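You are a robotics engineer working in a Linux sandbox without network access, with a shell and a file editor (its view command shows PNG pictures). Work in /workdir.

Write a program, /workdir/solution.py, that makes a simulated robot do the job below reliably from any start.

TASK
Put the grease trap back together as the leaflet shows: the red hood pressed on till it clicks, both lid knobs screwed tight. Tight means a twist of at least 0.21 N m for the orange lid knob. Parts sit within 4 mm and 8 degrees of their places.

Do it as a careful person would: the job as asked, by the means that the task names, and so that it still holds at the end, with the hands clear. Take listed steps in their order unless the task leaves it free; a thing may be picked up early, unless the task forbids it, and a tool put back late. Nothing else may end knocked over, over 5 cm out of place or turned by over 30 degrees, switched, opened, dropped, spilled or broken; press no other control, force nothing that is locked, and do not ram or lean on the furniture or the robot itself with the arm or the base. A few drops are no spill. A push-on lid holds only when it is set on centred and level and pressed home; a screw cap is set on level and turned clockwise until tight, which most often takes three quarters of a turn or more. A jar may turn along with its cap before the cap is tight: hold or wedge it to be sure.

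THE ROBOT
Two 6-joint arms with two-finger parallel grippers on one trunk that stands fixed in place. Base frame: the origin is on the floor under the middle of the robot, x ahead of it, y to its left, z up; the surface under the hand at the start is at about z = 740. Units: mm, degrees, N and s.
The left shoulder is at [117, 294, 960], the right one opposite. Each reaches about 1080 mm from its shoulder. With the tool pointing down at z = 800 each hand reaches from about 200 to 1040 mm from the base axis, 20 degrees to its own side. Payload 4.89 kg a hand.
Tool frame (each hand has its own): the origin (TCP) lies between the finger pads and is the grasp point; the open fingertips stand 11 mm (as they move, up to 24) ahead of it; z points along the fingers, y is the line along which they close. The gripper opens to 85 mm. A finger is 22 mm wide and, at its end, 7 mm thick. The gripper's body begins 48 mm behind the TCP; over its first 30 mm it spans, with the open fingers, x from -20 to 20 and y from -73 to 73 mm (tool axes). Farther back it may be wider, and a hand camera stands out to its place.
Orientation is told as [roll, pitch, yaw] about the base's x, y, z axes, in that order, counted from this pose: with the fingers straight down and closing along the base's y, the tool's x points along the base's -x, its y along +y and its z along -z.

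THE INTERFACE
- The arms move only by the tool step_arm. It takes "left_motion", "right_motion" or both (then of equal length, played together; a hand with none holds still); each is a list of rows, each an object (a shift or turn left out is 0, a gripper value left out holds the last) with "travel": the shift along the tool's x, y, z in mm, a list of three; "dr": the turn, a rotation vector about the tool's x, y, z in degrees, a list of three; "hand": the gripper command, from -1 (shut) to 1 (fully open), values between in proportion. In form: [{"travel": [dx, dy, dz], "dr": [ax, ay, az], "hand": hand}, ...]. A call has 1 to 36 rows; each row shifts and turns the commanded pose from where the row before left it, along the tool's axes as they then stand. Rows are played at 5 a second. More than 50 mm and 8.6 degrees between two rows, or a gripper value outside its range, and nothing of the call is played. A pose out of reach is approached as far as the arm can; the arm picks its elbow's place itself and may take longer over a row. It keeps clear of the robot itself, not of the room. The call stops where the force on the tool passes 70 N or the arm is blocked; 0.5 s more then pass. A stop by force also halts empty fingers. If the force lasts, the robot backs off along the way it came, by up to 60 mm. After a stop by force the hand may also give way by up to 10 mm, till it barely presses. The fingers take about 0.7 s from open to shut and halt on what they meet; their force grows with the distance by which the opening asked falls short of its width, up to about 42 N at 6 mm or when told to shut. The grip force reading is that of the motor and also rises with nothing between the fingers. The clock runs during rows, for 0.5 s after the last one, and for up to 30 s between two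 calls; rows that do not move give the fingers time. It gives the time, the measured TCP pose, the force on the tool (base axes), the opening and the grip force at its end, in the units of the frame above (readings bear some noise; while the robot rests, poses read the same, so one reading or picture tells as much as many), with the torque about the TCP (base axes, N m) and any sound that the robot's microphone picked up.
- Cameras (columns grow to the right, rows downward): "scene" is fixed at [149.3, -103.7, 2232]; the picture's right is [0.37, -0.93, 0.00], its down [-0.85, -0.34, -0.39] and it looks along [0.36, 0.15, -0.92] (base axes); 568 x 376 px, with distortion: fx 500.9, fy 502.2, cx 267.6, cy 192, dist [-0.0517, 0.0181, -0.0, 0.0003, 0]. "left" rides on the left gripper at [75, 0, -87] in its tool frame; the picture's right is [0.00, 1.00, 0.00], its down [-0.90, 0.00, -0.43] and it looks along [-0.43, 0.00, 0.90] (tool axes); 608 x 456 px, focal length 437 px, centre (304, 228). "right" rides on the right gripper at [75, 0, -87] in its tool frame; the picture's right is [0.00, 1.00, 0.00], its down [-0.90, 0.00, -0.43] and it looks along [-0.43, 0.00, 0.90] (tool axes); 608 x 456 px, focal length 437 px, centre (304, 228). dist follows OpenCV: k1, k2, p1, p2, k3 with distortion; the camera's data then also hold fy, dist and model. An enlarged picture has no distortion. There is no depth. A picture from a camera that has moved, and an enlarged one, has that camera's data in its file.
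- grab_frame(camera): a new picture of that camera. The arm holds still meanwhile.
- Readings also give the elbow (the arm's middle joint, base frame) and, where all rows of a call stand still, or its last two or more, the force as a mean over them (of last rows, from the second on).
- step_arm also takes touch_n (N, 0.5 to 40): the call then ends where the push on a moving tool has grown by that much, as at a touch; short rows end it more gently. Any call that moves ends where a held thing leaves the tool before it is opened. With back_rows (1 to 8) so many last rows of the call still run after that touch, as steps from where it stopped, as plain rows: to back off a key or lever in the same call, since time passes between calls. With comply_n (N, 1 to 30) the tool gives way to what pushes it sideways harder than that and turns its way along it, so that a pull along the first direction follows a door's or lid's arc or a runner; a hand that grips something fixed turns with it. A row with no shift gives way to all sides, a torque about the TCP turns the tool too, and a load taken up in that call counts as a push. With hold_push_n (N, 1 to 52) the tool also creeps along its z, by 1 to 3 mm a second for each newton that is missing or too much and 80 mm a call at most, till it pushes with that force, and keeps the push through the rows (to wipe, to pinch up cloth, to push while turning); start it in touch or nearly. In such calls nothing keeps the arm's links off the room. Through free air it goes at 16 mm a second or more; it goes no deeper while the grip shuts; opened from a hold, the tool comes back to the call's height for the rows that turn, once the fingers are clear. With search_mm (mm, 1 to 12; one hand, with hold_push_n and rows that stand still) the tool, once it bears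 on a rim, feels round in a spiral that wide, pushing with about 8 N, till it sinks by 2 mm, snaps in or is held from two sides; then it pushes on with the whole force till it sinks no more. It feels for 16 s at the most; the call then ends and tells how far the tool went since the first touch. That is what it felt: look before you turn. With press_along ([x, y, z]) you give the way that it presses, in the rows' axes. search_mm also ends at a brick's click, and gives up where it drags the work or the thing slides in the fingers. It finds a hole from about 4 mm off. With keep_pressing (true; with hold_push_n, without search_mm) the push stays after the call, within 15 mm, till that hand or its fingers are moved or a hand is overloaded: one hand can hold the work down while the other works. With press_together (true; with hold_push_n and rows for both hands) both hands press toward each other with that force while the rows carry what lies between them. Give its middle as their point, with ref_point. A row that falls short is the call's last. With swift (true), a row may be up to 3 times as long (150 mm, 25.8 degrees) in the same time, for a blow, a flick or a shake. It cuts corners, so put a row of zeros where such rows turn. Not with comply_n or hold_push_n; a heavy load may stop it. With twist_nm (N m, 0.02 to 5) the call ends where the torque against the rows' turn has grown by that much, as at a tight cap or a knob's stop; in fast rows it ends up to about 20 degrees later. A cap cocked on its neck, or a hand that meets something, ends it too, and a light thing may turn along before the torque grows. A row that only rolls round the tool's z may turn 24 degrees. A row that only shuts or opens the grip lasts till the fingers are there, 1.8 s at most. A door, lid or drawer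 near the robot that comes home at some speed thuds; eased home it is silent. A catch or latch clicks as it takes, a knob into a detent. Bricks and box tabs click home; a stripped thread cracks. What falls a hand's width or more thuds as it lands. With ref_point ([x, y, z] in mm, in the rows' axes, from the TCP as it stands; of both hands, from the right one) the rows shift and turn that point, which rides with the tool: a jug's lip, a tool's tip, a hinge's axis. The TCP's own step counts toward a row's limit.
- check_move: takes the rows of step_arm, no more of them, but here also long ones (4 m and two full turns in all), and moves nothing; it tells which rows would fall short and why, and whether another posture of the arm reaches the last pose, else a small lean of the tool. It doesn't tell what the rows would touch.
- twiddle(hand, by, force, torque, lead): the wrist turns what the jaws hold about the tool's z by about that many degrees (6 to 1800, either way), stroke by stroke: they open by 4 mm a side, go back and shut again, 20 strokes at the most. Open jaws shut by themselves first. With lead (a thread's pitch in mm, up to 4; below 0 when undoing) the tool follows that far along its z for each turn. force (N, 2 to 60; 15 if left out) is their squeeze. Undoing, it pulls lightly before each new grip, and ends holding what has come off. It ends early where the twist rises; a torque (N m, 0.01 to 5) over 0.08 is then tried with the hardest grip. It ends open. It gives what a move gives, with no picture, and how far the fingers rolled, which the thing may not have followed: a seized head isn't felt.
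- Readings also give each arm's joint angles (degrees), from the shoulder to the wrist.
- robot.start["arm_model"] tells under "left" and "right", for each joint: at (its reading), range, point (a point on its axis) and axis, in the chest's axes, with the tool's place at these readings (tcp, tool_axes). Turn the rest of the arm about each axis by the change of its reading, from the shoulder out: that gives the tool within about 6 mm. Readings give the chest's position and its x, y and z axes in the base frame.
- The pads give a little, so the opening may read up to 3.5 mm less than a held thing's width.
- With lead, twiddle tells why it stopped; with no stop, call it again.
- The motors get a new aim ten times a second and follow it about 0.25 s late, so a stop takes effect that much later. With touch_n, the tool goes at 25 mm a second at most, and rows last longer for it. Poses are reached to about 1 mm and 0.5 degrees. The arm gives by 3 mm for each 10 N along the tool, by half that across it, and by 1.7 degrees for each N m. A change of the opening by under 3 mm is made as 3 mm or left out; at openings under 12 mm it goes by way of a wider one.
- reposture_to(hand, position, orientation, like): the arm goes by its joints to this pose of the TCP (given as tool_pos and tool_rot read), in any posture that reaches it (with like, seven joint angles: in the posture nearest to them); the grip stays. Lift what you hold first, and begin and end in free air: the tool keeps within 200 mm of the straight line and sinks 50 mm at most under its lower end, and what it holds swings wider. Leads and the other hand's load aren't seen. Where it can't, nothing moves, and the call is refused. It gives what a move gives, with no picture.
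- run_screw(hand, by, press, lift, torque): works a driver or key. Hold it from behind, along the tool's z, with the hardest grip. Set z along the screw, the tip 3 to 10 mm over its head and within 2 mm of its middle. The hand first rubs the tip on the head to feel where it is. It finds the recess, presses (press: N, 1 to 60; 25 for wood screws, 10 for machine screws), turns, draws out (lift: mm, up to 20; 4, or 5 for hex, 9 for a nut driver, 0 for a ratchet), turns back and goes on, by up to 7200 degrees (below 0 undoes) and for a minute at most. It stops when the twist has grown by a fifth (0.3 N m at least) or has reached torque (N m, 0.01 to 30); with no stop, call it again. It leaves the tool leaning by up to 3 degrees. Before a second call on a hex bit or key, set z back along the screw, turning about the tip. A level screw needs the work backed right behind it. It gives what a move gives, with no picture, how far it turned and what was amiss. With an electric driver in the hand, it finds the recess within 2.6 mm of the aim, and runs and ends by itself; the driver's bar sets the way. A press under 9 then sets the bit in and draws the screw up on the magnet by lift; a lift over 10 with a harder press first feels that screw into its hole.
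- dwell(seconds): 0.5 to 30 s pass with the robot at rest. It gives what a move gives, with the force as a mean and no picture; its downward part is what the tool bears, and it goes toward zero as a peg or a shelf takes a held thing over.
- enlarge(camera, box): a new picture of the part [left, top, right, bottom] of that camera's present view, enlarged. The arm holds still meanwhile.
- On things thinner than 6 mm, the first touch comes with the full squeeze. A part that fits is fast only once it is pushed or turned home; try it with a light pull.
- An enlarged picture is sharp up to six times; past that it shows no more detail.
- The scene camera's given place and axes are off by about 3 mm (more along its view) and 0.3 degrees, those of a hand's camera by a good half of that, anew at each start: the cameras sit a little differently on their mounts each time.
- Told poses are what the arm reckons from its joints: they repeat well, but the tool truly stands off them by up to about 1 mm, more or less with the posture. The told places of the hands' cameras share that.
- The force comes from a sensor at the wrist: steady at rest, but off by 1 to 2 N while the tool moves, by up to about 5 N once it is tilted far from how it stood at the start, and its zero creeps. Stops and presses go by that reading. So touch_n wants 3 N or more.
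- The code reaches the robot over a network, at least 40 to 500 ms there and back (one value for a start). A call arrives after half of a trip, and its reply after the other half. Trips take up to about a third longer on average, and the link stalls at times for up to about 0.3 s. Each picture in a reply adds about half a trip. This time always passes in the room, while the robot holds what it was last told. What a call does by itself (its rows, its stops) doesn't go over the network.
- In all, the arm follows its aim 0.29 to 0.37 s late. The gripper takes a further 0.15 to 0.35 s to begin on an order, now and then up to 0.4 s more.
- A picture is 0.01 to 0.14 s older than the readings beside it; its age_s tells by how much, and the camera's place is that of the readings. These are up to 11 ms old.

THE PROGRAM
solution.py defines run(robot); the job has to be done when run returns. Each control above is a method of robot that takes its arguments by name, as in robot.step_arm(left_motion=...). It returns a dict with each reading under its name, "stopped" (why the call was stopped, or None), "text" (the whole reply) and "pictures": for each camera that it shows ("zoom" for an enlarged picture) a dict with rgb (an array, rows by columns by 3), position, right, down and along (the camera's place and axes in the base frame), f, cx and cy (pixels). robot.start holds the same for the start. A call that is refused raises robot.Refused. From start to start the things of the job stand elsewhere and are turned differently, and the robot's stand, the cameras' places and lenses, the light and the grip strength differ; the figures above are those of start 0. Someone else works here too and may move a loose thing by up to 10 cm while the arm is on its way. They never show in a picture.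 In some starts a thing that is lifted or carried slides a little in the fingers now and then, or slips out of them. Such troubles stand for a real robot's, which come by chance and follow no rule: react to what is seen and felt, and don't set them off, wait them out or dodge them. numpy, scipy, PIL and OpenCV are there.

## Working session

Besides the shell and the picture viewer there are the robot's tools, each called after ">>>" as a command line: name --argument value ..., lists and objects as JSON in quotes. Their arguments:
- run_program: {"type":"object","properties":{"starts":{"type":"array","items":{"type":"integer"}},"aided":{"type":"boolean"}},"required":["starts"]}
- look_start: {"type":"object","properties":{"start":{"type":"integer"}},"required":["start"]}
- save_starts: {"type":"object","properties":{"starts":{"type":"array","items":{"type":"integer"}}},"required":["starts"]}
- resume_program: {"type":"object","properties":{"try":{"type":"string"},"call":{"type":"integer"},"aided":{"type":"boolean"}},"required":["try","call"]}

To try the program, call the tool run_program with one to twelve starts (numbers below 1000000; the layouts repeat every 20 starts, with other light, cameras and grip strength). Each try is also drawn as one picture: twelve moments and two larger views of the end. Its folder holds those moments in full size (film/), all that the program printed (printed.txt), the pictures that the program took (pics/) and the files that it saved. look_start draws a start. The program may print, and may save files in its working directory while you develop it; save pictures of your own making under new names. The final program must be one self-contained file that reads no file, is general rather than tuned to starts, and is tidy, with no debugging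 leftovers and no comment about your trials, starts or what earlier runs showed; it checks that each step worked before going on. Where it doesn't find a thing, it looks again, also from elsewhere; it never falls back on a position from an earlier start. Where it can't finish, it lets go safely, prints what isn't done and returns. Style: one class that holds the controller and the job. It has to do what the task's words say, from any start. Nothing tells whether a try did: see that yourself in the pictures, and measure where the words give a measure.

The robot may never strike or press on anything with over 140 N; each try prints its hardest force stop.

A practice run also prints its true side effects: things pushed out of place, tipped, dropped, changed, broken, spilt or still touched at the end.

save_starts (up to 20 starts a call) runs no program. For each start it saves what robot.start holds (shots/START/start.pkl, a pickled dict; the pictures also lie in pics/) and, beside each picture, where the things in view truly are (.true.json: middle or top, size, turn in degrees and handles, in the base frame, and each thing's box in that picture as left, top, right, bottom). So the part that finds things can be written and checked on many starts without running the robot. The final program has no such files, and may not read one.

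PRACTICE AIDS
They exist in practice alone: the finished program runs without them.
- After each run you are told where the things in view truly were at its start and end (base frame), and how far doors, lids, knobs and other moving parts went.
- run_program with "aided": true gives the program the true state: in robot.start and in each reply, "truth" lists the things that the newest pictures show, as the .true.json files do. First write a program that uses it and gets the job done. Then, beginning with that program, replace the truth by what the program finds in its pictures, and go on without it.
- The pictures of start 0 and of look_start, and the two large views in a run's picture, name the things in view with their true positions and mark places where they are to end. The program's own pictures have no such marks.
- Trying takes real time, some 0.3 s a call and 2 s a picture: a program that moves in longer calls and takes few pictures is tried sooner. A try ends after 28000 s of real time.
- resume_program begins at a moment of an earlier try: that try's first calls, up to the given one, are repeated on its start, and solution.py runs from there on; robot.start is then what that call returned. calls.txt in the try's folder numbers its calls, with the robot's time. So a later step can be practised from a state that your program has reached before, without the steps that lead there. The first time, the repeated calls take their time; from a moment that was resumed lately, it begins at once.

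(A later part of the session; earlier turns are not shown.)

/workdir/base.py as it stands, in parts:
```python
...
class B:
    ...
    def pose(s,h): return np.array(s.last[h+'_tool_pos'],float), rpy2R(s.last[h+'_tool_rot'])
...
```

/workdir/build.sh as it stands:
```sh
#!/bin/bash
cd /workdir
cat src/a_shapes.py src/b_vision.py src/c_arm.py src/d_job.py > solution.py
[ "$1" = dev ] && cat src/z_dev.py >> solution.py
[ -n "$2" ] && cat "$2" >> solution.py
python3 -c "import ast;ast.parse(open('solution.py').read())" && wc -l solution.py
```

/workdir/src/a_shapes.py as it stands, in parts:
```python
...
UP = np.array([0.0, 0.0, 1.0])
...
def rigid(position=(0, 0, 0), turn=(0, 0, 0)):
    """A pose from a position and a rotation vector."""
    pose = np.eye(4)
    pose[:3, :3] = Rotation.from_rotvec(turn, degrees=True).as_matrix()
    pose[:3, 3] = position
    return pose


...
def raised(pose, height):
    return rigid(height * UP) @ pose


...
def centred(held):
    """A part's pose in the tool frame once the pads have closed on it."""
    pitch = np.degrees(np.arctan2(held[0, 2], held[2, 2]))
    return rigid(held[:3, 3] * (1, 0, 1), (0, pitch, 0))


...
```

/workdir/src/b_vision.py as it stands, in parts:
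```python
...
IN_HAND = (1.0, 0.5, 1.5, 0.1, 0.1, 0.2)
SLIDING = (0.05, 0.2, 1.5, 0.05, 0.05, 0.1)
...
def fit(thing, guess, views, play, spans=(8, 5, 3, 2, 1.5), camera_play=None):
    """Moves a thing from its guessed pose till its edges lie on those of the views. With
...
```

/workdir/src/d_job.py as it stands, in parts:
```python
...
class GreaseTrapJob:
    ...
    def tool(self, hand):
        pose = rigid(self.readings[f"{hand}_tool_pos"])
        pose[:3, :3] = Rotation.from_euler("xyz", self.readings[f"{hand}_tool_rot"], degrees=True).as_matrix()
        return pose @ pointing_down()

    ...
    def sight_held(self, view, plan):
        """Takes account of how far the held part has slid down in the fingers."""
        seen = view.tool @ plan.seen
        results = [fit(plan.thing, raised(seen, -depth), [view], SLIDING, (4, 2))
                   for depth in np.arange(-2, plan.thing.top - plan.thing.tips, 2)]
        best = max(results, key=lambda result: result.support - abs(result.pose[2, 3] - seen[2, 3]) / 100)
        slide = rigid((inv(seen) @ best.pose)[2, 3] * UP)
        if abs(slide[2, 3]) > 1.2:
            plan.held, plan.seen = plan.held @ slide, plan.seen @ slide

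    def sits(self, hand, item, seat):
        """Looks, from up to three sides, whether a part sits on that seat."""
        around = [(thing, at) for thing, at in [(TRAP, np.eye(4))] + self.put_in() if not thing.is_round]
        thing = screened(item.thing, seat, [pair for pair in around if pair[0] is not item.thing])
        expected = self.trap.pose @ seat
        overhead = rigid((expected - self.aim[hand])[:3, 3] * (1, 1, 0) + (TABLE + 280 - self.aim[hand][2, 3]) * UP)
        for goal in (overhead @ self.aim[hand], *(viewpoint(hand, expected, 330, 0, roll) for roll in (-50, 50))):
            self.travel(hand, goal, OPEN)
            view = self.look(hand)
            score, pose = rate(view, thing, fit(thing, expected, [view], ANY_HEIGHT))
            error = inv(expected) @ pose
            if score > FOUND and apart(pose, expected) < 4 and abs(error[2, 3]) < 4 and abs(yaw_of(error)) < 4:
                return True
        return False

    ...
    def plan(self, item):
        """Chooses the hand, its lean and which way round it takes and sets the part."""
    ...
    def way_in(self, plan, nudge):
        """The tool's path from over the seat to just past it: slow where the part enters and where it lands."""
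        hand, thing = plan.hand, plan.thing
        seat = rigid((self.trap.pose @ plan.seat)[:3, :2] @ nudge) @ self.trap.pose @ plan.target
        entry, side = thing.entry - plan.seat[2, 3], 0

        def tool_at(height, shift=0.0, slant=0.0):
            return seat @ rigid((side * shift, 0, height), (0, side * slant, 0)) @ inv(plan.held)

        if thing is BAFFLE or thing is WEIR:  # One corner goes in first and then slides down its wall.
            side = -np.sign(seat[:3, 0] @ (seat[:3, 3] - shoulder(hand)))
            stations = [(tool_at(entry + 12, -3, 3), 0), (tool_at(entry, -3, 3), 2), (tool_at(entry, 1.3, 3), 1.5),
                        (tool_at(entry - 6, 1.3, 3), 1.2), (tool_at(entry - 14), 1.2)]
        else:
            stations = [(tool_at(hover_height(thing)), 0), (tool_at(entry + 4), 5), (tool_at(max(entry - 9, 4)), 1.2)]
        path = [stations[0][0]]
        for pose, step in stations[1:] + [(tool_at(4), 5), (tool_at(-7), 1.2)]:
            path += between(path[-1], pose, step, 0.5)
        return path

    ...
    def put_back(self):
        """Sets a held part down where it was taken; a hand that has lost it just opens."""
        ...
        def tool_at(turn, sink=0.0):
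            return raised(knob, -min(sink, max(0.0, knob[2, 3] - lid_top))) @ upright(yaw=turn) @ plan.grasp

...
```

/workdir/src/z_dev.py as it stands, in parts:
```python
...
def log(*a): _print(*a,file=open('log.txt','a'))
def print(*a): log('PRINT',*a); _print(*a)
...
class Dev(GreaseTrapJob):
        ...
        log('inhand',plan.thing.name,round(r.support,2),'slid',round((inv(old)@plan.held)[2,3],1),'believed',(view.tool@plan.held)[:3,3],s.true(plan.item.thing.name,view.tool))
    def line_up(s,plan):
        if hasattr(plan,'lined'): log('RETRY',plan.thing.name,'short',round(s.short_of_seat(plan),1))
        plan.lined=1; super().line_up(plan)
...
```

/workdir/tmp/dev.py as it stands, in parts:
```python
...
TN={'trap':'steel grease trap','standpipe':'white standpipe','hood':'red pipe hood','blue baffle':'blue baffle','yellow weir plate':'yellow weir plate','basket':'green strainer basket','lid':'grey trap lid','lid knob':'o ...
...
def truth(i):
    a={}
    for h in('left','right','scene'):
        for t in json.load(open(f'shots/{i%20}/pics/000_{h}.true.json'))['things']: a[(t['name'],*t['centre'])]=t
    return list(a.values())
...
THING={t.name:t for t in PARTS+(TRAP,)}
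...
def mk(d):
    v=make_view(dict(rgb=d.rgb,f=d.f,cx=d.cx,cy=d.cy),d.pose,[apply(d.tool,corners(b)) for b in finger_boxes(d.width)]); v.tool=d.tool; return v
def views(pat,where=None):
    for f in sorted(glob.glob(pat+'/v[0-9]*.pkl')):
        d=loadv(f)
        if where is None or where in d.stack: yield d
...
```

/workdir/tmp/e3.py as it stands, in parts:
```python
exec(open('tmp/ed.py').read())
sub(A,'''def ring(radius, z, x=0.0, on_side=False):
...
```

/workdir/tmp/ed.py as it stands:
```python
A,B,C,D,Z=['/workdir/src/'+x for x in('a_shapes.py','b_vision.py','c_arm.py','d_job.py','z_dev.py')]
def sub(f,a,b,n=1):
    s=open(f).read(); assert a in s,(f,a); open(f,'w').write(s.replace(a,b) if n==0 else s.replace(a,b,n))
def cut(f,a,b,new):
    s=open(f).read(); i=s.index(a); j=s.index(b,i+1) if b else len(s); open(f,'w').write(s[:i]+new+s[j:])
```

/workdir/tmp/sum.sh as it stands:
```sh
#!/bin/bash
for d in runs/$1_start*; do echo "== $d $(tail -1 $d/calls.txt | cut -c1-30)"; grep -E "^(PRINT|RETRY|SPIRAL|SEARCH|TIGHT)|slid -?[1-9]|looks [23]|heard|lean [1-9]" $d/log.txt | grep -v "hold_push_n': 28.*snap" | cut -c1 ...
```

View /workdir/tmp/m.png

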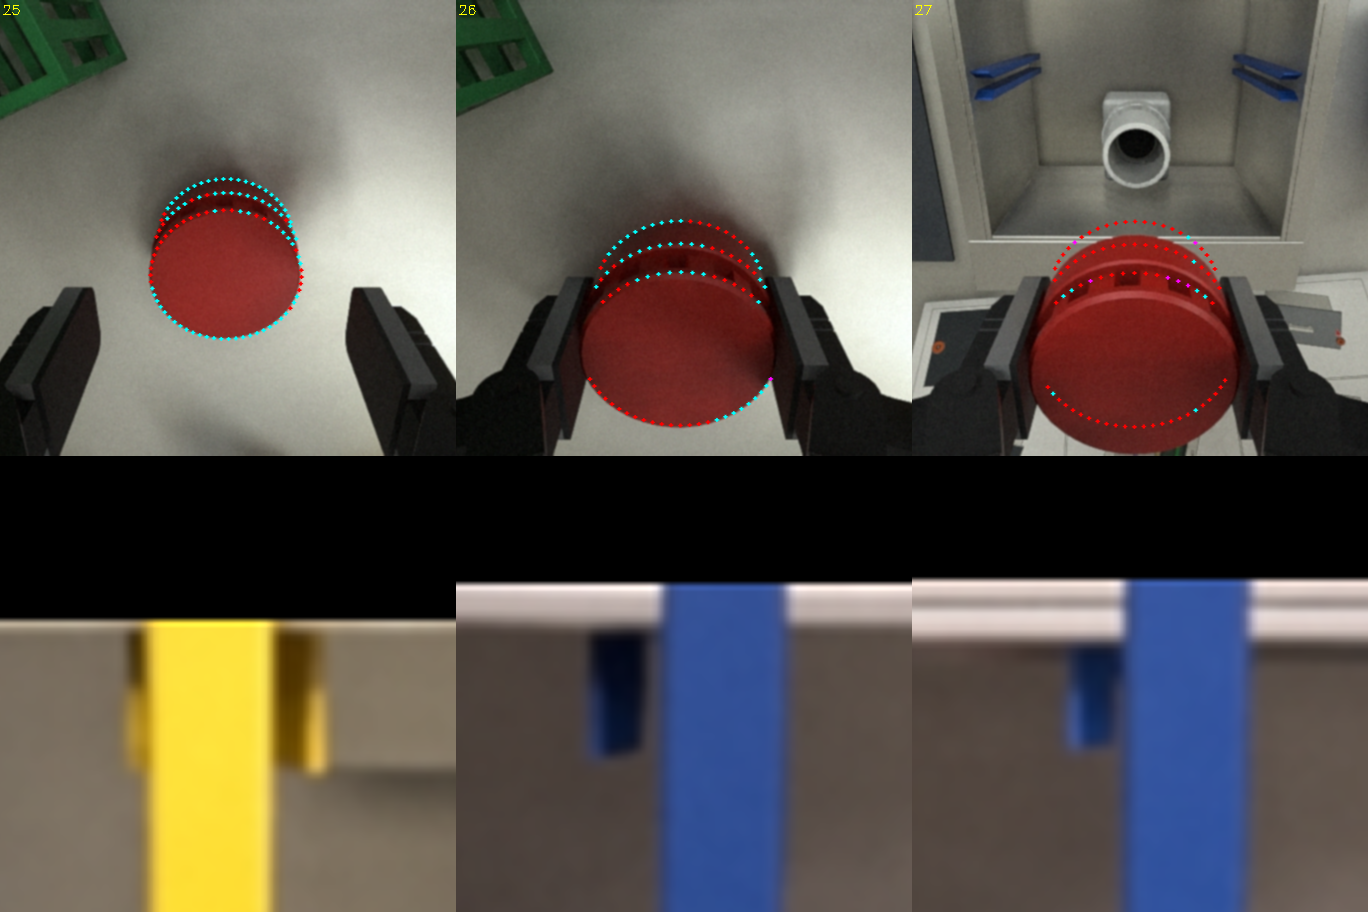

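```bash
cd /workdir; cat > tmp/q12.py <<'E'
exec(open('tmp/dev.py').read())
from multiprocessing import Pool
cv2.setNumThreads(1)
def job(r):
    out=[]; ref=None
    for d in views(r):
        if d.stack[-1]=='take' or 'take' in d.stack[-2:] and 'sight_source' not in d.stack: ref=d; continue
        if 'line_up' in d.stack and ref and d.truth:
            th=THING[d.hold[0]]; held=centred(inv(ref.tool)@ref.hold[2])
            seen=inv(ref.tool)@fit(th,ref.tool@held,[mk(ref)],IN_HAND,(5,3,2)).pose
            T=d.truth['things'] if isinstance(d.truth,dict) else d.truth
            ts=[t for t in T if t['name']==TN[th.name]]; ref=None
            if not ts: continue
            t=min(ts,key=lambda t:norm(t['centre']-d.tool[:3,3])); true=t['foot_top_z'][0]-(d.tool@held)[2,3]
            v=mk(d); S=d.tool@seen
            res=[fit(th,raised(S,z),[v],SLIDING,(4,2)) for z in np.arange(-14,13,2)]
            out.append((r[5:],th.name,true,[(x.support,x.pose[2,3]-S[2,3]) for x in res],(t['centre'][:2]-(d.tool@held)[:2,3])))
    return out
if __name__=='__main__':
    R=[x for o in Pool(2).map(job,sorted(glob.glob(sys.argv[1]))) for x in o]; pickle.dump(R,open('tmp/q12.pkl','wb'))
    for r,n,true,res,xy in R:
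        b=max(res,key=lambda x:x[0]-abs(x[1])/100); z=res[7]
        if abs(true)>2 or abs(b[1])>1 or abs(xy).max()>2: print(r,n,'true %.1f best %.2f %.1f zero %.2f %.1f'%(true,*b,*z),xy.round(1))
    print(len(R))
E
OMP_NUM_THREADS=1 python3 tmp/q12.py 'runs/01[78]_start*'
```

```text
017_start1 blue baffle true 0.4 best 0.87 -2.4 zero 0.79 -0.1 [-0.4 -1.3]
017_start1 yellow weir plate true -0.6 best 0.85 -3.1 zero 0.80 -0.5 [-0.4 -0.8]
017_start1 basket true 0.5 best 0.69 -0.2 zero 0.65 0.1 [-0.8 -2.2]
017_start5 yellow weir plate true -4.4 best 0.85 -5.1 zero 0.68 -1.5 [-1.   0.3]
017_start5 basket true -7.0 best 0.83 -6.4 zero 0.36 -3.0 [-0.2  0.1]
017_start5 lid true -3.1 best 0.93 -4.3 zero 0.54 0.1 [0.1 0.1]
018_start14 yellow weir plate true -0.3 best 0.88 2.2 zero 0.86 0.1 [ 0.2 -0.2]
018_start8 hood true 7.8 best 0.71 7.8 zero 0.12 -0.2 [0.4 0. ]
101
```

```bash
cd /workdir; cat > tmp/e4.py <<'E'
exec(open('tmp/ed.py').read())
cut(D,'''        """Takes account of how far the held part has slid''','''    def sits''','''        """Takes account of how far the held part has slid up or down in the fingers."""
        seen = view.tool @ plan.seen
        unmoved, *moved = [fit(plan.thing, raised(seen, height), [view], SLIDING, (4, 2))
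                           for height in sorted(range(-12, 13, 2), key=abs)]
        best = max(moved, key=lambda result: result.support)
        if best.support < unmoved.support + 0.12:
            best = unmoved
        slide = rigid((inv(seen) @ best.pose)[2, 3] * UP)
        if abs(slide[2, 3]) > 1.2:
            plan.held, plan.seen = plan.held @ slide, plan.seen @ slide

''')
sub(D,'(tool_at(entry, 1.3, 3), 1.5)','(tool_at(entry, 0.6, 3), 1.2)')
sub(D,'(tool_at(entry - 6, 1.3, 3), 1.2)','(tool_at(entry - 6, 0.6, 3), 1.2)')
sub(Z,'''    def line_up(s,plan):''','''    def put_back(s):
        if s.carrying:
            n=s.carrying.thing.name; s.robot.dwell(seconds=1); s.robot.grab_frame(camera='scene'); log('FELL',n,'from',s.carrying.source[:3,3],'tool',s.tool(s.carrying.hand)[:3,3],s.true(n,s.carrying.source))
        super().put_back()
    def line_up(s,plan):''')
E
python3 tmp/e4.py; ./build.sh dev; sed -i 's/PRINT|RETRY/FELL|PRINT|RETRY/; s/|lean \[1-9\]//' tmp/sum.sh; sed -i 's/|TIGHT)/)/' tmp/sum.sh; cat tmp/sum.sh
```

```text
1147 solution.py
#!/bin/bash
for d in runs/$1_start*; do echo "== $d $(tail -1 $d/calls.txt | cut -c1-30)"; grep -E "^(FELL|PRINT|RETRY|SPIRAL|SEARCH)|slid -?[1-9]|looks [23]|heard" $d/log.txt | grep -v "hold_push_n': 28.*snap" | cut -c1-${2:-150} | head -${3:-25}; done
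```

>>> run_program --starts '[3,15,16,17,18,19,20,21,22,23,24,25]' --aided true

```text
start 3: the program ran to its end; ended at 709 s after 267 calls; force stops 0; side effects: none; picture: runs/019_start3/film.png
truly, at the start (base frame, mm): steel grease trap middle [656.0, 6.0, 817.0], turned -93.0 degrees; yellow weir plate middle [667.0, 327.0, 800.0], turned -96.0 degrees; blue baffle middle [662.0, 278.0, 809.0], turned -96.0 degrees; green strainer basket middle [819.0, 398.0, 792.0], turned -169.0 degrees; white standpipe middle [493.0, 232.0, 769.0], turned -81.0 degrees; grey trap lid middle [623.0, -279.0, 759.0], turned 3.0 degrees; red pipe hood middle [564.0, 443.0, 753.0], turned -17.0 degrees; orange lid knob middle [464.0, 134.0, 748.0], turned -139.0 degrees; orange lid knob middle [526.0, -441.0, 748.0], turned -107.0 degrees; baffle stand middle [664.0, 302.0, 756.0], turned -96.0 degrees; blue stacking post middle [620.0, 630.0, 775.0], turned -90.0 degrees; blue stacking post middle [690.0, 630.0, 775.0], turned -90.0 degrees; yellow divider middle [615.0, 696.0, 776.0], turned 0.0 degrees; yellow divider middle [615.0, 732.0, 776.0], turned 0.0 degrees
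truly, at the end (base frame, mm): steel grease trap middle [656.0, 6.0, 817.0], turned -93.0 degrees; yellow weir plate middle [658.0, 39.0, 798.0], turned -93.0 degrees; blue baffle middle [653.0, -41.0, 807.0], turned -93.0 degrees; green strainer basket middle [661.0, 89.0, 814.0], turned -93.0 degrees; white standpipe middle [652.0, -85.0, 813.0], turned -165.0 degrees; grey trap lid middle [657.0, 6.0, 894.0], turned 87.0 degrees; red pipe hood middle [652.0, -85.0, 845.0], turned -130.0 degrees; orange lid knob middle [664.0, 152.0, 887.0], turned -164.0 degrees; orange lid knob middle [648.0, -141.0, 887.0], turned -98.0 degrees; yellow divider middle [615.0, 732.0, 776.0], turned 0.0 degrees; yellow divider middle [615.0, 696.0, 776.0], turned 0.0 degrees; red clip middle [550.0, 625.0, 752.0], turned -90.0 degrees; yellow divider middle [615.0, 768.0, 776.0], turned 0.0 degrees; blue stacking post middle [620.0, 630.0, 775.0], turned -90.0 degrees; divider stand middle [615.0, 750.0, 753.0], turned -90.0 degrees
The grease trap is back together.

start 15: the program ran to its end; ended at 812 s after 293 calls; force stops 0; side effects: none; picture: runs/019_start15/film.png
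truly, at the start (base frame, mm): steel grease trap middle [785.0, 123.0, 817.0], turned 77.0 degrees; yellow weir plate middle [811.0, 419.0, 800.0], turned -97.0 degrees; blue baffle middle [805.0, 370.0, 809.0], turned -97.0 degrees; green strainer basket middle [649.0, 571.0, 792.0], turned -177.0 degrees; white standpipe middle [584.0, 73.0, 769.0], turned -133.0 degrees; grey trap lid middle [714.0, -186.0, 759.0], turned -7.0 degrees; red pipe hood middle [650.0, 434.0, 753.0], turned 27.0 degrees; orange lid knob middle [561.0, 479.0, 748.0], turned 96.0 degrees; orange lid knob middle [608.0, -370.0, 748.0], turned -73.0 degrees; baffle stand middle [808.0, 394.0, 756.0], turned -97.0 degrees
truly, at the end (base frame, mm): steel grease trap middle [786.0, 123.0, 817.0], turned 77.0 degrees; grey trap lid middle [786.0, 123.0, 894.0], turned 77.0 degrees; orange lid knob middle [819.0, 266.0, 887.0], turned 45.0 degrees; orange lid knob middle [753.0, -20.0, 887.0], turned -79.0 degrees; red clip middle [650.0, 725.0, 752.0], turned -90.0 degrees
The grease trap is back together.

start 16: the program ran to its end; ended at 818 s after 288 calls; force stops 0; side effects: none; picture: runs/019_start16/film.png
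truly, at the start (base frame, mm): steel grease trap middle [769.0, 74.0, 817.0], turned -98.0 degrees; yellow weir plate middle [777.0, 356.0, 800.0], turned -75.0 degrees; blue baffle middle [790.0, 308.0, 809.0], turned -75.0 degrees; green strainer basket middle [876.0, 527.0, 792.0], turned -1.0 degrees; white standpipe middle [603.0, 415.0, 769.0], turned -54.0 degrees; grey trap lid middle [741.0, -215.0, 759.0], turned 1.0 degrees; red pipe hood middle [601.0, -4.0, 753.0], turned -64.0 degrees; orange lid knob middle [605.0, 184.0, 748.0], turned 56.0 degrees; orange lid knob middle [649.0, -384.0, 748.0], turned 108.0 degrees; baffle stand middle [784.0, 332.0, 756.0], turned -75.0 degrees
truly, at the end (base frame, mm): steel grease trap middle [768.0, 74.0, 817.0], turned -98.0 degrees; grey trap lid middle [768.0, 73.0, 894.0], turned 82.0 degrees; orange lid knob middle [789.0, 219.0, 887.0], turned 31.0 degrees; orange lid knob middle [747.0, -72.0, 887.0], turned 102.0 degrees; red clip middle [650.0, 675.0, 752.0], turned -90.0 degrees
The grease trap is back together.

start 17: the program ran to its end; ended at 730 s after 278 calls; force stops 0; side effects: none; picture: runs/019_start17/film.png
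truly, at the start (base frame, mm): steel grease trap middle [672.0, 33.0, 817.0], turned -5.0 degrees; yellow weir plate middle [821.0, 259.0, 800.0], turned -105.0 degrees; blue baffle middle [808.0, 211.0, 809.0], turned -105.0 degrees; green strainer basket middle [703.0, 465.0, 792.0], turned 122.0 degrees; white standpipe middle [667.0, 209.0, 769.0], turned 101.0 degrees; grey trap lid middle [702.0, -293.0, 759.0], turned 10.0 degrees; red pipe hood middle [507.0, 269.0, 753.0], turned -75.0 degrees; orange lid knob middle [579.0, 383.0, 748.0], turned -116.0 degrees; orange lid knob middle [685.0, -459.0, 748.0], turned 103.0 degrees; baffle stand middle [815.0, 235.0, 756.0], turned -105.0 degrees; blue stacking post middle [670.0, 630.0, 775.0], turned -90.0 degrees
truly, at the end (base frame, mm): steel grease trap middle [672.0, 33.0, 817.0], turned -5.0 degrees; grey trap lid middle [673.0, 32.0, 894.0], turned -5.0 degrees; orange lid knob middle [526.0, 46.0, 887.0], turned 171.0 degrees; orange lid knob middle [819.0, 19.0, 887.0], turned 119.0 degrees; red clip middle [600.0, 625.0, 752.0], turned -90.0 degrees; yellow divider middle [665.0, 732.0, 776.0], turned 0.0 degrees; yellow divider middle [665.0, 696.0, 776.0], turned 0.0 degrees; yellow divider middle [665.0, 768.0, 776.0], turned 0.0 degrees; blue stacking post middle [670.0, 630.0, 775.0], turned -90.0 degrees
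The grease trap is back together.

start 18: the program ran to its end; ended at 845 s after 348 calls; force stops 0; side effects: none; picture: runs/019_start18/film.png
truly, at the start (base frame, mm): steel grease trap middle [731.0, -15.0, 817.0], turned 17.0 degrees; yellow weir plate middle [779.0, 319.0, 800.0], turned -95.0 degrees; blue baffle middle [774.0, 269.0, 809.0], turned -95.0 degrees; green strainer basket middle [849.0, 474.0, 792.0], turned -92.0 degrees; white standpipe middle [557.0, 214.0, 769.0], turned 179.0 degrees; grey trap lid middle [734.0, -285.0, 759.0], turned 1.0 degrees; red pipe hood middle [741.0, 178.0, 753.0], turned 73.0 degrees; orange lid knob middle [664.0, 199.0, 748.0], turned 140.0 degrees; orange lid knob middle [805.0, -450.0, 748.0], turned 164.0 degrees; baffle stand middle [776.0, 294.0, 756.0], turned -95.0 degrees
truly, at the end (base frame, mm): steel grease trap middle [730.0, -15.0, 817.0], turned 17.0 degrees; grey trap lid middle [730.0, -15.0, 894.0], turned 17.0 degrees; orange lid knob middle [589.0, -58.0, 887.0], turned 77.0 degrees; orange lid knob middle [871.0, 27.0, 887.0], turned 176.0 degrees; red clip middle [650.0, 625.0, 752.0], turned -90.0 degrees
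Trouble: the lid knob is not where it was.
The grease trap is back together.

start 19: the program ran to its end; ended at 870 s after 365 calls; force stops 0; side effects: none; picture: runs/019_start19/film.png
truly, at the start (base frame, mm): steel grease trap middle [702.0, 101.0, 817.0], turned -96.0 degrees; yellow weir plate middle [771.0, 394.0, 800.0], turned -79.0 degrees; blue baffle middle [781.0, 345.0, 809.0], turned -79.0 degrees; green strainer basket middle [825.0, 513.0, 792.0], turned 97.0 degrees; white standpipe middle [647.0, 573.0, 769.0], turned -4.0 degrees; grey trap lid middle [710.0, -190.0, 759.0], turned -2.0 degrees; red pipe hood middle [629.0, 399.0, 753.0], turned -132.0 degrees; orange lid knob middle [539.0, 261.0, 748.0], turned 163.0 degrees; orange lid knob middle [791.0, -344.0, 748.0], turned 155.0 degrees; baffle stand middle [776.0, 370.0, 756.0], turned -79.0 degrees
truly, at the end (base frame, mm): steel grease trap middle [702.0, 101.0, 817.0], turned -96.0 degrees; grey trap lid middle [702.0, 100.0, 894.0], turned 84.0 degrees; orange lid knob middle [688.0, -46.0, 887.0], turned 105.0 degrees; blue stacking post middle [670.0, 730.0, 775.0], turned -90.0 degrees; yellow divider middle [665.0, 796.0, 776.0], turned 0.0 degrees
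Trouble: the lid left the fingers.
The grease trap is back together.

start 20: the program ran to its end; ended at 732 s after 284 calls; force stops 0; side effects: none; picture: runs/019_start20/film.png
truly, at the start (base frame, mm): steel grease trap middle [641.0, 68.0, 817.0], turned 83.0 degrees; yellow weir plate middle [709.0, 337.0, 800.0], turned -87.0 degrees; blue baffle middle [712.0, 287.0, 809.0], turned -87.0 degrees; green strainer basket middle [733.0, 433.0, 792.0], turned 96.0 degrees; white standpipe middle [768.0, 555.0, 769.0], turned 116.0 degrees; grey trap lid middle [684.0, -225.0, 759.0], turned 1.0 degrees; red pipe hood middle [580.0, 427.0, 753.0], turned 165.0 degrees; orange lid knob middle [544.0, 308.0, 748.0], turned -120.0 degrees; orange lid knob middle [755.0, -416.0, 748.0], turned -174.0 degrees; baffle stand middle [710.0, 312.0, 756.0], turned -87.0 degrees; blue stacking post middle [670.0, 680.0, 775.0], turned -90.0 degrees; red clip middle [600.0, 675.0, 752.0], turned -90.0 degrees; blue stacking post middle [740.0, 680.0, 775.0], turned -90.0 degrees; yellow divider middle [665.0, 746.0, 776.0], turned 0.0 degrees; divider stand middle [665.0, 800.0, 753.0], turned -90.0 degrees
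truly, at the end (base frame, mm): steel grease trap middle [641.0, 68.0, 817.0], turned 83.0 degrees; grey trap lid middle [641.0, 67.0, 894.0], turned 83.0 degrees; orange lid knob middle [659.0, 214.0, 887.0], turned -123.0 degrees; red clip middle [600.0, 675.0, 752.0], turned -90.0 degrees; yellow divider middle [665.0, 746.0, 776.0], turned 0.0 degrees; yellow divider middle [665.0, 782.0, 776.0], turned 0.0 degrees; blue stacking post middle [670.0, 680.0, 775.0], turned -90.0 degrees; yellow divider middle [665.0, 818.0, 776.0], turned 0.0 degrees
The grease trap is back together.

start 21: the program ran to its end; ended at 850 s after 333 calls; force stops 0; side effects: none; picture: runs/019_start21/film.png
truly, at the start (base frame, mm): steel grease trap middle [759.0, 53.0, 817.0], turned -174.0 degrees; yellow weir plate middle [764.0, 432.0, 800.0], turned -113.0 degrees; blue baffle middle [744.0, 386.0, 809.0], turned -113.0 degrees; green strainer basket middle [746.0, 270.0, 792.0], turned -81.0 degrees; white standpipe middle [666.0, 578.0, 769.0], turned -176.0 degrees; grey trap lid middle [720.0, -180.0, 759.0], turned 0.0 degrees; red pipe hood middle [597.0, 342.0, 753.0], turned 87.0 degrees; orange lid knob middle [563.0, 572.0, 748.0], turned -90.0 degrees; orange lid knob middle [792.0, -333.0, 748.0], turned 84.0 degrees; baffle stand middle [754.0, 409.0, 756.0], turned -113.0 degrees
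truly, at the end (base frame, mm): steel grease trap middle [758.0, 53.0, 817.0], turned -174.0 degrees; grey trap lid middle [758.0, 53.0, 894.0], turned 6.0 degrees; orange lid knob middle [612.0, 38.0, 887.0], turned -175.0 degrees; orange lid knob middle [904.0, 68.0, 887.0], turned 83.0 degrees; red clip middle [650.0, 725.0, 752.0], turned -90.0 degrees
The grease trap is back together.

start 22: the program ran to its end; ended at 864 s after 390 calls; force stops 0; side effects: none; picture: runs/019_start22/film.png
truly, at the start (base frame, mm): steel grease trap middle [813.0, 75.0, 817.0], turned -6.0 degrees; yellow weir plate middle [892.0, 393.0, 800.0], turned -116.0 degrees; blue baffle middle [870.0, 348.0, 809.0], turned -116.0 degrees; green strainer basket middle [843.0, 562.0, 792.0], turned -101.0 degrees; white standpipe middle [591.0, 83.0, 769.0], turned 177.0 degrees; grey trap lid middle [741.0, -160.0, 759.0], turned 1.0 degrees; red pipe hood middle [699.0, 250.0, 753.0], turned 115.0 degrees; orange lid knob middle [704.0, 510.0, 748.0], turned 45.0 degrees; orange lid knob middle [878.0, -325.0, 748.0], turned -29.0 degrees
truly, at the end (base frame, mm): steel grease trap middle [813.0, 76.0, 817.0], turned -6.0 degrees; grey trap lid middle [814.0, 76.0, 894.0], turned -6.0 degrees; orange lid knob middle [959.0, 61.0, 887.0], turned -17.0 degrees
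The grease trap is back together.

start 23: the program ran to its end; ended at 768 s after 271 calls; force stops 0; side effects: none; picture: runs/019_start23/film.png
truly, at the start (base frame, mm): steel grease trap middle [656.0, 6.0, 817.0], turned -93.0 degrees; yellow weir plate middle [667.0, 327.0, 800.0], turned -96.0 degrees; blue baffle middle [662.0, 278.0, 809.0], turned -96.0 degrees; green strainer basket middle [819.0, 398.0, 792.0], turned -169.0 degrees; white standpipe middle [493.0, 232.0, 769.0], turned -81.0 degrees; grey trap lid middle [623.0, -279.0, 759.0], turned 3.0 degrees; red pipe hood middle [564.0, 443.0, 753.0], turned -17.0 degrees; orange lid knob middle [464.0, 134.0, 748.0], turned -139.0 degrees; orange lid knob middle [526.0, -441.0, 748.0], turned -107.0 degrees; baffle stand middle [664.0, 302.0, 756.0], turned -96.0 degrees
truly, at the end (base frame, mm): steel grease trap middle [656.0, 6.0, 817.0], turned -93.0 degrees; yellow weir plate middle [658.0, 40.0, 798.0], turned -93.0 degrees; blue baffle middle [652.0, -39.0, 807.0], turned -93.0 degrees; green strainer basket middle [661.0, 90.0, 814.0], turned -93.0 degrees; white standpipe middle [651.0, -83.0, 813.0], turned -165.0 degrees; grey trap lid middle [656.0, 6.0, 894.0], turned 87.0 degrees; red pipe hood middle [651.0, -83.0, 845.0], turned -130.0 degrees; orange lid knob middle [665.0, 153.0, 887.0], turned -76.0 degrees; yellow divider middle [615.0, 732.0, 776.0], turned 0.0 degrees; yellow divider middle [615.0, 696.0, 776.0], turned 0.0 degrees; red clip middle [550.0, 625.0, 752.0], turned -90.0 degrees; yellow divider middle [615.0, 768.0, 776.0], turned 0.0 degrees; blue stacking post middle [620.0, 630.0, 775.0], turned -90.0 degrees; divider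 stand middle [615.0, 750.0, 753.0], turned -90.0 degrees
The grease trap is back together.

start 24: the program ran to its end; ended at 1051 s after 572 calls; force stops 0; side effects: none; picture: runs/019_start24/film.png
truly, at the start (base frame, mm): steel grease trap middle [538.0, -3.0, 817.0], turned 25.0 degrees; yellow weir plate middle [656.0, 276.0, 800.0], turned -86.0 degrees; blue baffle middle [660.0, 227.0, 809.0], turned -86.0 degrees; green strainer basket middle [739.0, 391.0, 792.0], turned 98.0 degrees; white standpipe middle [515.0, 260.0, 769.0], turned 116.0 degrees; grey trap lid middle [592.0, -301.0, 759.0], turned 13.0 degrees; red pipe hood middle [434.0, 345.0, 753.0], turned 19.0 degrees; orange lid knob middle [421.0, 420.0, 748.0], turned 6.0 degrees; orange lid knob middle [515.0, -478.0, 748.0], turned 150.0 degrees; baffle stand middle [658.0, 251.0, 756.0], turned -86.0 degrees; leaflet middle [868.0, 65.0, 873.0], turned -93.0 degrees
truly, at the end (base frame, mm): steel grease trap middle [533.0, -6.0, 817.0], turned 25.0 degrees; grey trap lid middle [534.0, -6.0, 894.0], turned 24.0 degrees; orange lid knob middle [399.0, -67.0, 892.0], turned -60.0 degrees; orange lid knob middle [515.0, -478.0, 748.0], turned 150.0 degrees; white roller middle [605.0, -835.0, 750.0], turned -90.0 degrees; white roller middle [595.0, -890.0, 750.0], turned -90.0 degrees
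Trouble: the lid knob is not where it was.
Trouble: the lid knob is nowhere to be seen.
Trouble: the lid knob is nowhere to be seen.
Trouble: the lid knob is nowhere to be seen.
Trouble: the lid knob is nowhere to be seen.
Trouble: the lid knob is nowhere to be seen.
Trouble: the lid knob is nowhere to be seen.
Not done: lid knob, lid knob

start 25: the program ran to its end; ended at 801 s after 347 calls; force stops 0; side effects: none; picture: runs/019_start25/film.png
truly, at the start (base frame, mm): steel grease trap middle [754.0, 91.0, 817.0], turned -16.0 degrees; yellow weir plate middle [805.0, 376.0, 800.0], turned -78.0 degrees; blue baffle middle [815.0, 327.0, 809.0], turned -78.0 degrees; green strainer basket middle [696.0, 526.0, 792.0], turned 1.0 degrees; white standpipe middle [519.0, -5.0, 769.0], turned 164.0 degrees; grey trap lid middle [795.0, -233.0, 759.0], turned 4.0 degrees; red pipe hood middle [594.0, 463.0, 753.0], turned 176.0 degrees; orange lid knob middle [637.0, 296.0, 748.0], turned -153.0 degrees; orange lid knob middle [767.0, -382.0, 748.0], turned 38.0 degrees; baffle stand middle [810.0, 352.0, 756.0], turned -78.0 degrees
truly, at the end (base frame, mm): steel grease trap middle [754.0, 91.0, 817.0], turned -16.0 degrees; grey trap lid middle [753.0, 90.0, 894.0], turned -17.0 degrees; orange lid knob middle [613.0, 132.0, 887.0], turned -125.0 degrees; orange lid knob middle [895.0, 49.0, 887.0], turned 47.0 degrees
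The grease trap is back together.
```

```bash
cd /workdir; tmp/sum.sh 019 170 9 | grep -v "is back together"
```

```text
== runs/019_start15 293 811.5 s step_arm
SEARCH blue baffle
SEARCH yellow weir plate
inhand standpipe 0.83 slid -5.4 believed [805.3 210.6 950.1] ([806.0, 211.0, 979.0], -37.0, 1, [950.0, 1008.0])
inhand hood 0.97 slid 2.2 believed [805.7 209.7 985.8] ([805.0, 209.0, 1000.0], 43.0, 0, [987.0, 1013.0])
inhand hood 0.52 slid 5.1 believed [806.1 209.9 840.7] ([806.0, 208.0, 855.0], 43.0, 1, [842.0, 869.0])
SPIRAL hood 8.5
RETRY hood short 7.7
inhand hood 0.6 slid -2.0 believed [805.8 211.5 837.7] ([805.0, 209.0, 855.0], 43.0, 1, [841.0, 868.0])
SPIRAL hood 5.4
== runs/019_start16 288 817.5 s step_arm
SEARCH blue baffle
SPIRAL hood 7.6
== runs/019_start17 278 730.3 s step_arm
inhand hood 0.93 slid 1.3 believed [761.6  23.7 987. ] ([761.0, 24.0, 1000.0], -84.0, 0, [987.0, 1014.0])
sits blue baffle True looks 2 ([718.0, 28.0, 807.0], 175.0, 0, [744.0, 871.0])
inhand basket 0.93 slid -3.2 believed [587.9  39.7 926.5] ([588.0, 40.0, 979.0], -5.0, 1, [926.0, 1032.0])
SPIRAL lid knob 9.6
== runs/019_start18 348 844.8 s step_arm
SEARCH blue baffle
SEARCH yellow weir plate
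SPIRAL hood 8.8
inhand blue baffle 0.82 slid -5.5 believed [775.2  -0.8 923.1] ([774.0, -1.0, 987.0], -163.0, 0, [923.0, 1051.0])
inhand basket 0.85 slid -7.0 believed [649.2 -39.5 921. ] ([649.0, -40.0, 974.0], -163.0, 0, [922.0, 1026.0])
PRINT Trouble: the lid knob is not where it was.
SEARCH lid knob
== runs/019_start19 365 869.6 s step_arm
SEARCH blue baffle
sits blue baffle True looks 2 ([697.0, 55.0, 807.0], -96.0, 0, [744.0, 871.0])
inhand yellow weir plate 0.89 slid -11.8 believed [704.  134.4 918.4] ([704.0, 135.0, 973.0], -96.0, 0, [918.0, 1028.0])
PRINT Trouble: the lid left the fingers.
FELL lid from [ 710.2 -190.   739.3] tool [ 709.7 -190.4  892.8] ([710.0, -190.0, 759.0], -2.0, 0, [740.0, 778.0])
== runs/019_start20 284 731.9 s step_arm
== runs/019_start21 333 850.2 s step_arm
SEARCH blue baffle
== runs/019_start22 390 864.1 s step_arm
SEARCH blue baffle
== runs/019_start23 271 768.1 s step_arm
SEARCH blue baffle
inhand blue baffle 0.63 slid -4.3 believed [652.8 -39.8 744. ] ([652.0, -40.0, 808.0], -93.0, 0, [744.0, 871.0])
inhand yellow weir plate 0.91 slid -3.7 believed [657.6  39.6 746.7] ([658.0, 39.0, 798.0], -93.0, 0, [744.0, 853.0])
== runs/019_start24 572 1051.3 s step_arm
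SPIRAL lid knob 9.4
sits lid knob False looks 3 ([399.0, -67.0, 892.0], -60.0, 0, [884.0, 901.0])
PRINT Trouble: the lid knob is not where it was.
SEARCH lid knob
PRINT Trouble: the lid knob is nowhere to be seen.
SEARCH lid knob
PRINT Trouble: the lid knob is nowhere to be seen.
SEARCH lid knob
PRINT Trouble: the lid knob is nowhere to be seen.
== runs/019_start25 347 801.5 s step_arm
SEARCH blue baffle
sits blue baffle True looks 2 ([798.0, 79.0, 807.0], -16.0, 0, [744.0, 871.0])
== runs/019_start3 267 708.5 s step_arm
```

```bash
cd /workdir; for r in 24 18; do grep -B24 -A4 -m1 "lid knob is not where" runs/019_start$r/log.txt | cut -c1-210; echo; done
```

```text
   #159 357.1 l 5 {} [422.2, 420.5, 788.5] [0.1, 0.0, 20.1] F [0.5, -0.1, 0.3] [0.03, 0.05, 0.03] w 56.1
   #160 359.4 l 8 {'touch_n': 6} [422.0, 420.3, 767.7] [0.1, 0.0, 20.1] F [0.2, -0.6, 0.3] [0.1, 0.02, 0.02] w 56.1
   #161 361.6 l 1 {} [422.0, 420.3, 767.7] [0.1, 0.0, 20.1] F [0.2, -0.7, 0.4] [0.11, 0.02, 0.02] w 30.7
   view 56  left
   #163 366.7 l 21 {} [403.4, -65.2, 1011.3] [0.0, -0.4, -45.5] F [-0.2, -1.0, -0.5] [0.16, -0.04, 0.01] w 30.7
   view 57  left
inhand lid knob 0.87 slid 0.0 believed [403.3 -65.1 982.8] ([403.0, -64.0, 992.0], -60.0, 1, [983.0, 1001.0])
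trap 0.87 [538.9  -3.7 739.3] 24.59 change [0.76, -0.75, -0.72, -0.0, -0.0, -0.17]
   #165 369.1 l 8 {} [403.4, -65.5, 933.6] [0.0, -0.1, -45.5] F [-0.3, -0.2, 1.1] [0.03, -0.06, 0.01] w 30.7
   #166 371.9 l 24 {'touch_n': 4} [404.4, -65.3, 920.6] [0.0, -0.1, -45.5] F [-0.1, -0.8, 0.0] [0.08, -0.1, 0.0] w 30.7 stopped in row 11 (left hand): the force on the tool changed by as much as was asked; the 
   view 58  left
inhand lid knob 0.84 slid 0.0 believed [404.2 -65.1 892.1] ([404.0, -65.0, 902.0], -60.0, 1, [893.0, 910.0])
SPIRAL lid knob 9.4
   #168 390.0 l 8 {'hold_push_n': 10, 'search_mm': 3} [400.2, -67.9, 911.2] [-0.1, 0.3, -45.3] F [-1.6, 8.8, 8.7] [-0.03, -0.02, 0.02] w 30.7 the left tool went since the first touch: [-4.5, -2.2, -0.3]
inserted lid knob 0.0 off [-4.4 -2.2]
   #169 391.7 l 1 {} [400.2, -67.8, 911.2] [-0.2, 0.2, -45.3] F [-0.4, 0.4, 0.6] [-0.04, -0.09, 0.0] w 40.0
   #170 393.3 l 5 {} [400.1, -70.0, 931.7] [-0.2, 0.2, -45.8] F [0.3, -0.3, -0.1] [0.06, 0.03, 0.0] w 40.0
   #171 395.0 l 5 {} [403.8, -64.9, 1020.2] [-0.3, 0.3, -45.8] F [-0.1, -0.1, 0.0] [0.03, -0.04, -0.02] w 84.9
   view 59  left
   #173 397.9 l 10 {} [404.0, -65.5, 1069.8] [0.1, 0.0, -104.7] F [0.2, -0.5, 0.1] [0.09, 0.02, 0.0] w 84.9
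   view 60  left
   #175 401.9 l 16 {} [403.9, -65.5, 1069.6] [0.3, 0.0, -4.6] F [0.4, -0.2, 0.8] [0.05, 0.03, -0.01] w 84.9
   view 61  left
sits lid knob False looks 3 ([399.0, -67.0, 892.0], -60.0, 0, [884.0, 901.0])
PRINT Trouble: the lid knob is not where it was.
SEARCH lid knob
   #177 405.5 l 14 {} [391.9, 420.1, 994.3] [0.1, -0.2, -0.1] F [-0.6, -0.3, 0.0] [0.05, -0.11, 0.01] w 84.9
   view 62  left
   cand lid knob []

   cand lid [(1.0, 734.0, -284.0, 0.7)]
   #166 368.6 r 5 {} [734.3, -283.4, 809.0] [0.0, 0.2, 0.9] F [-1.1, 0.4, 1.0] [-0.06, -0.16, 0.01] w 42.0
   #167 371.1 r 9 {'touch_n': 6} [734.3, -283.2, 782.8] [0.0, 0.2, 0.9] F [-0.4, 1.1, 1.3] [-0.14, -0.07, 0.02] w 42.0
   #168 372.7 r 1 {} [734.6, -283.7, 782.8] [0.1, -0.1, 0.8] F [-0.5, 0.4, 1.1] [-0.09, 0.28, -0.05] w 18.0
   view 63  right
   #170 377.0 r 17 {} [730.1, -14.1, 1009.9] [0.0, -0.2, 16.7] F [-0.3, 0.3, -3.1] [-0.05, -0.05, 0.03] w 18.0
   view 64  right
inhand lid 0.8 slid -0.0 believed [729.6 -14.3 966.6] ([729.0, -15.0, 986.0], 17.0, 0, [966.0, 1005.0])
   #172 379.5 r 8 {} [730.8, -14.4, 947.8] [0.0, -0.1, 16.9] F [-0.9, 0.9, -2.2] [-0.11, -0.13, 0.04] w 18.0
   #173 384.5 r 27 {'touch_n': 4} [730.7, -13.9, 917.8] [0.0, -0.1, 16.9] F [0.2, 1.0, -1.4] [-0.04, -0.11, 0.01] w 18.0 stopped in row 22 (right hand): the force on the tool changed by as much as was asked; th
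inserted lid -0.4 off [0.2 0.1]
   #174 386.3 r 1 {} [730.7, -13.9, 917.9] [0.0, -0.2, 16.9] F [-0.5, 0.9, 0.5] [-0.11, -0.08, 0.01] w 26.4
   #175 388.1 r 5 {} [730.5, -13.9, 945.8] [0.0, -0.2, 16.9] F [-0.1, 0.9, 0.6] [-0.1, -0.02, 0.01] w 26.4
   #176 390.5 r 5 {} [729.8, -14.1, 1019.8] [0.0, -0.4, 16.9] F [-0.1, 0.5, 0.3] [-0.05, -0.04, 0.02] w 85.1
   view 65  right
sits lid True looks 1 ([730.0, -15.0, 894.0], 17.0, 0, [875.0, 913.0])
PLAN lid knob left lean 0 cost 2.2 yaws 0 -33
   #178 396.3 r 22 {} [410.0, -715.1, 1119.5] [-0.1, -0.1, -40.2] F [-0.3, 0.7, 0.8] [-0.08, -0.06, 0.01] w 85.1
   #179 400.7 l 18 {} [664.3, 201.4, 954.2] [-0.1, 0.2, 0.2] F [1.0, 0.6, -0.4] [-0.1, 0.17, -0.04] w 84.7
   view 66  left
   cand lid knob [(0.93, 664.6, 199.2, 0.0), (0.93, 664.7, 199.2, 0.0)]
   #181 408.6 l 35 {'touch_n': 6} [663.9, 199.3, 792.6] [-0.2, 0.2, 0.2] F [1.2, 1.0, -0.4] [-0.15, 0.18, -0.01] w 55.7
   view 67  left
   cand lid knob [(0.93, 660.5, 255.2, 0.0)]
PRINT Trouble: the lid knob is not where it was.
SEARCH lid knob
   #183 411.5 l 10 {} [632.1, 262.4, 996.4] [0.1, 0.2, -15.5] F [0.8, 0.3, -0.4] [-0.07, 0.13, -0.01] w 84.7
   view 68  left
   cand lid knob [(0.98, 661.0, 255.3, 0.0), (0.98, 661.1, 255.3, 0.0)]
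```

```bash
cd /workdir; grep -h -A1 "^SPIRAL" runs/01[789]_start*/log.txt | grep -v "^--" | awk '/^SPIRAL/{a=$0;next}{print a, $2, substr($0,index($0," F "),200)}' | cut -c1-170; grep -A32 -m1 "^inhand hood" runs/019_start15/log.txt | cut -c1-190
```

```text
SPIRAL hood 9.3 139.8  F [-0.9, -0.3, 1.1] [0.05, -0.11, 0.01] w 49.1 the left tool went since the first touch: [0.2, 0.4, -7.9] stopped in row 8 (left hand): it sank and
SPIRAL lid knob 10.0 618.5  F [0.8, 0.1, 0.2] [0.01, 0.07, 0.02] w 31.5 the right tool went since the first touch: [-0.9, -0.2, -9.4] stopped in row 8 (right hand): it sa
SPIRAL lid knob 10.9 493.1  F [0.3, -0.5, 1.5] [0.03, 0.04, 0.02] w 31.2 the right tool went since the first touch: [-0.2, -1.2, -10.0] stopped in row 8 (right hand): it 
SPIRAL lid knob 10.4 694.8  F [0.6, 0.0, 1.9] [-0.11, 0.05, 0.02] w 30.8 the left tool went since the first touch: [-0.3, -0.5, -9.3] stopped in row 8 (left hand): it san
SPIRAL lid knob 8.6 602.7  F [1.2, 1.7, 1.4] [-0.15, 0.06, -0.05] w 30.8 the right tool went since the first touch: [-0.9, -0.8, 0.0] stopped in row 8 (right hand): it sa
SPIRAL hood 9.3 191.5  F [0.4, -1.2, 0.7] [0.03, -0.05, 0.02] w 49.1 the left tool went since the first touch: [-1.4, 3.2, 0.9] stopped in row 8 (left hand): it sank and 
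SPIRAL lid knob 9.3 458.2  F [0.7, 0.2, 1.5] [-0.06, 0.0, -0.01] w 32.1 the right tool went since the first touch: [-0.5, -0.5, -0.1] stopped in row 8 (right hand): it sa
SPIRAL hood 9.2 166.3  F [-0.5, 0.1, 2.7] [-0.1, -0.04, -0.02] w 49.1 the left tool went since the first touch: [-1.2, 2.1, -8.2] stopped in row 8 (left hand): it sank an
SPIRAL hood 8.5 201.2  F [-0.2, 1.5, 7.2] [0.05, -0.03, 0.06] w 48.8 the left tool went since the first touch: [-1.4, 2.6, -0.8]
SPIRAL hood 5.4 217.0  F [-0.2, 0.3, 1.5] [-0.03, 0.02, 0.01] w 48.8 the left tool went since the first touch: [-0.8, 2.4, -8.5] stopped in row 8 (left hand): it sank and
SPIRAL hood 7.6 211.0  F [1.2, 0.2, 1.6] [-0.03, 0.0, -0.01] w 49.2 the left tool went since the first touch: [-4.6, 0.3, 1.2] stopped in row 8 (left hand): it sank and b
SPIRAL lid knob 9.6 580.3  F [0.3, 0.5, 0.2] [-0.07, 0.08, 0.0] w 32.0 the right tool went since the first touch: [0.0, 0.3, -0.1] stopped in row 8 (right hand): it sank 
SPIRAL hood 8.8 200.2  F [1.4, 0.6, 1.1] [-0.06, 0.13, -0.04] w 49.9 the left tool went since the first touch: [-4.5, -0.6, 0.6] stopped in row 8 (left hand): it sank and
SPIRAL lid knob 9.4 390.0  F [-1.6, 8.8, 8.7] [-0.03, -0.02, 0.02] w 30.7 the left tool went since the first touch: [-4.5, -2.2, -0.3]
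inhand hood 0.97 slid 2.2 believed [805.7 209.7 985.8] ([805.0, 209.0, 1000.0], 43.0, 0, [987.0, 1013.0])
trap 1.0 [784.8 122.5 740.2] 76.8 change [-0.19, -0.32, -0.06, -0.0, 0.0, 0.01]
   #72 178.2 l 10 {} [805.3, 209.0, 907.7] [0.2, -5.5, 77.0] F [0.3, 0.0, 0.0] [0.01, 0.03, 0.02] w 48.8
   #73 183.2 l 29 {'touch_n': 4} [805.9, 208.9, 858.4] [0.2, -5.6, 77.0] F [-0.2, 0.0, 0.8] [0.03, -0.01, 0.02] w 48.8 stopped in row 21 (left hand): the force on the tool changed by as much
   view 31  left
inhand hood 0.52 slid 5.1 believed [806.1 209.9 840.7] ([806.0, 208.0, 855.0], 43.0, 1, [842.0, 869.0])
SPIRAL hood 8.5
   #75 201.2 l 8 {'hold_push_n': 10, 'search_mm': 3} [804.4, 211.5, 857.6] [-0.4, -5.5, 78.4] F [-0.2, 1.5, 7.2] [0.05, -0.03, 0.06] w 48.8 the left tool went since the first touch: [-1.4, 2
RETRY hood short 7.7
   #76 203.7 l 8 {} [806.0, 208.3, 1006.7] [0.3, -5.5, 76.5] F [0.1, -0.1, -0.4] [0.03, 0.01, 0.01] w 48.8
   view 32  left
inhand hood 0.41 slid 0.0 believed [806.2 209.3 989. ] ([806.0, 207.0, 1004.0], 43.0, 1, [991.0, 1017.0])
trap 1.0 [784.9 123.  740.3] 76.75 change [0.46, 0.08, 0.1, -0.0, 0.0, -0.05]
   #78 207.1 l 10 {} [806.1, 210.0, 902.9] [0.1, -5.7, 76.5] F [0.1, -0.1, -0.1] [0.01, 0.01, 0.03] w 48.8
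   #79 211.3 l 29 {'touch_n': 4} [805.6, 210.4, 857.4] [0.1, -5.7, 76.5] F [0.1, -0.2, 1.2] [0.01, 0.02, 0.02] w 48.8 stopped in row 17 (left hand): the force on the tool changed by as much 
   view 33  left
inhand hood 0.6 slid -2.0 believed [805.8 211.5 837.7] ([805.0, 209.0, 855.0], 43.0, 1, [841.0, 868.0])
SPIRAL hood 5.4
   #81 217.0 l 8 {'hold_push_n': 10, 'search_mm': 3} [804.9, 212.7, 848.8] [-0.2, -5.0, 76.6] F [-0.2, 0.3, 1.5] [-0.03, 0.02, 0.01] w 48.8 the left tool went since the first touch: [-0.8, 2
inserted hood -3.2 off [-0.3  3.1]
   #82 218.3 l 1 {} [804.9, 212.8, 847.8] [-0.2, -5.0, 76.6] F [0.0, -0.1, 0.1] [0.0, 0.0, 0.03] w 58.0
   #83 220.3 l 6 {} [804.8, 212.9, 881.2] [-0.2, -5.0, 76.6] F [0.3, -0.4, -0.1] [0.07, 0.03, 0.02] w 58.0
   #84 222.7 l 7 {} [805.8, 210.5, 1020.7] [-0.4, -5.0, 76.6] F [0.1, -0.4, -0.1] [0.05, 0.03, 0.02] w 84.8
   view 34  left
sits hood True looks 1 ([805.0, 211.0, 846.0], 43.0, 0, [833.0, 859.0])
   #86 225.3 l 6 {} [807.5, 218.6, 918.8] [0.1, -6.1, 76.6] F [-0.2, -0.1, 0.0] [0.03, -0.04, 0.02] w 0.0
   #87 229.6 l 18 {'touch_n': 4} [807.1, 217.9, 883.8] [0.1, -6.0, 76.6] F [-0.1, -0.1, 0.8] [-0.01, 0.01, 0.02] w 0.0 stopped in row 17 (left hand): the force on the tool changed by as much
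   #88 232.1 l 8 {'hold_push_n': 28} [807.2, 218.0, 882.6] [-0.3, -5.8, 76.6] F [-3.7, 1.0, 26.1] [-0.19, 0.23, -0.01] w 0.0 heard: snap
   #89 234.2 l 6 {} [806.8, 219.3, 899.4] [0.2, -5.9, 76.6] F [-0.1, 0.1, 0.1] [-0.01, -0.01, 0.01] w 0.0
PLAN blue baffle left lean 0 cost 4.4 yaws -7 -13
   #90 238.3 l 16 {} [805.0, 369.5, 955.8] [0.3, 0.0, -6.8] F [0.0, -0.5, -0.4] [0.08, -0.02, 0.0] w 85.2
   view 35  left
   cand blue baffle [(0.88, 804.9, 369.7, 172.5), (0.88, 804.9, 369.7, -7.5)]
```

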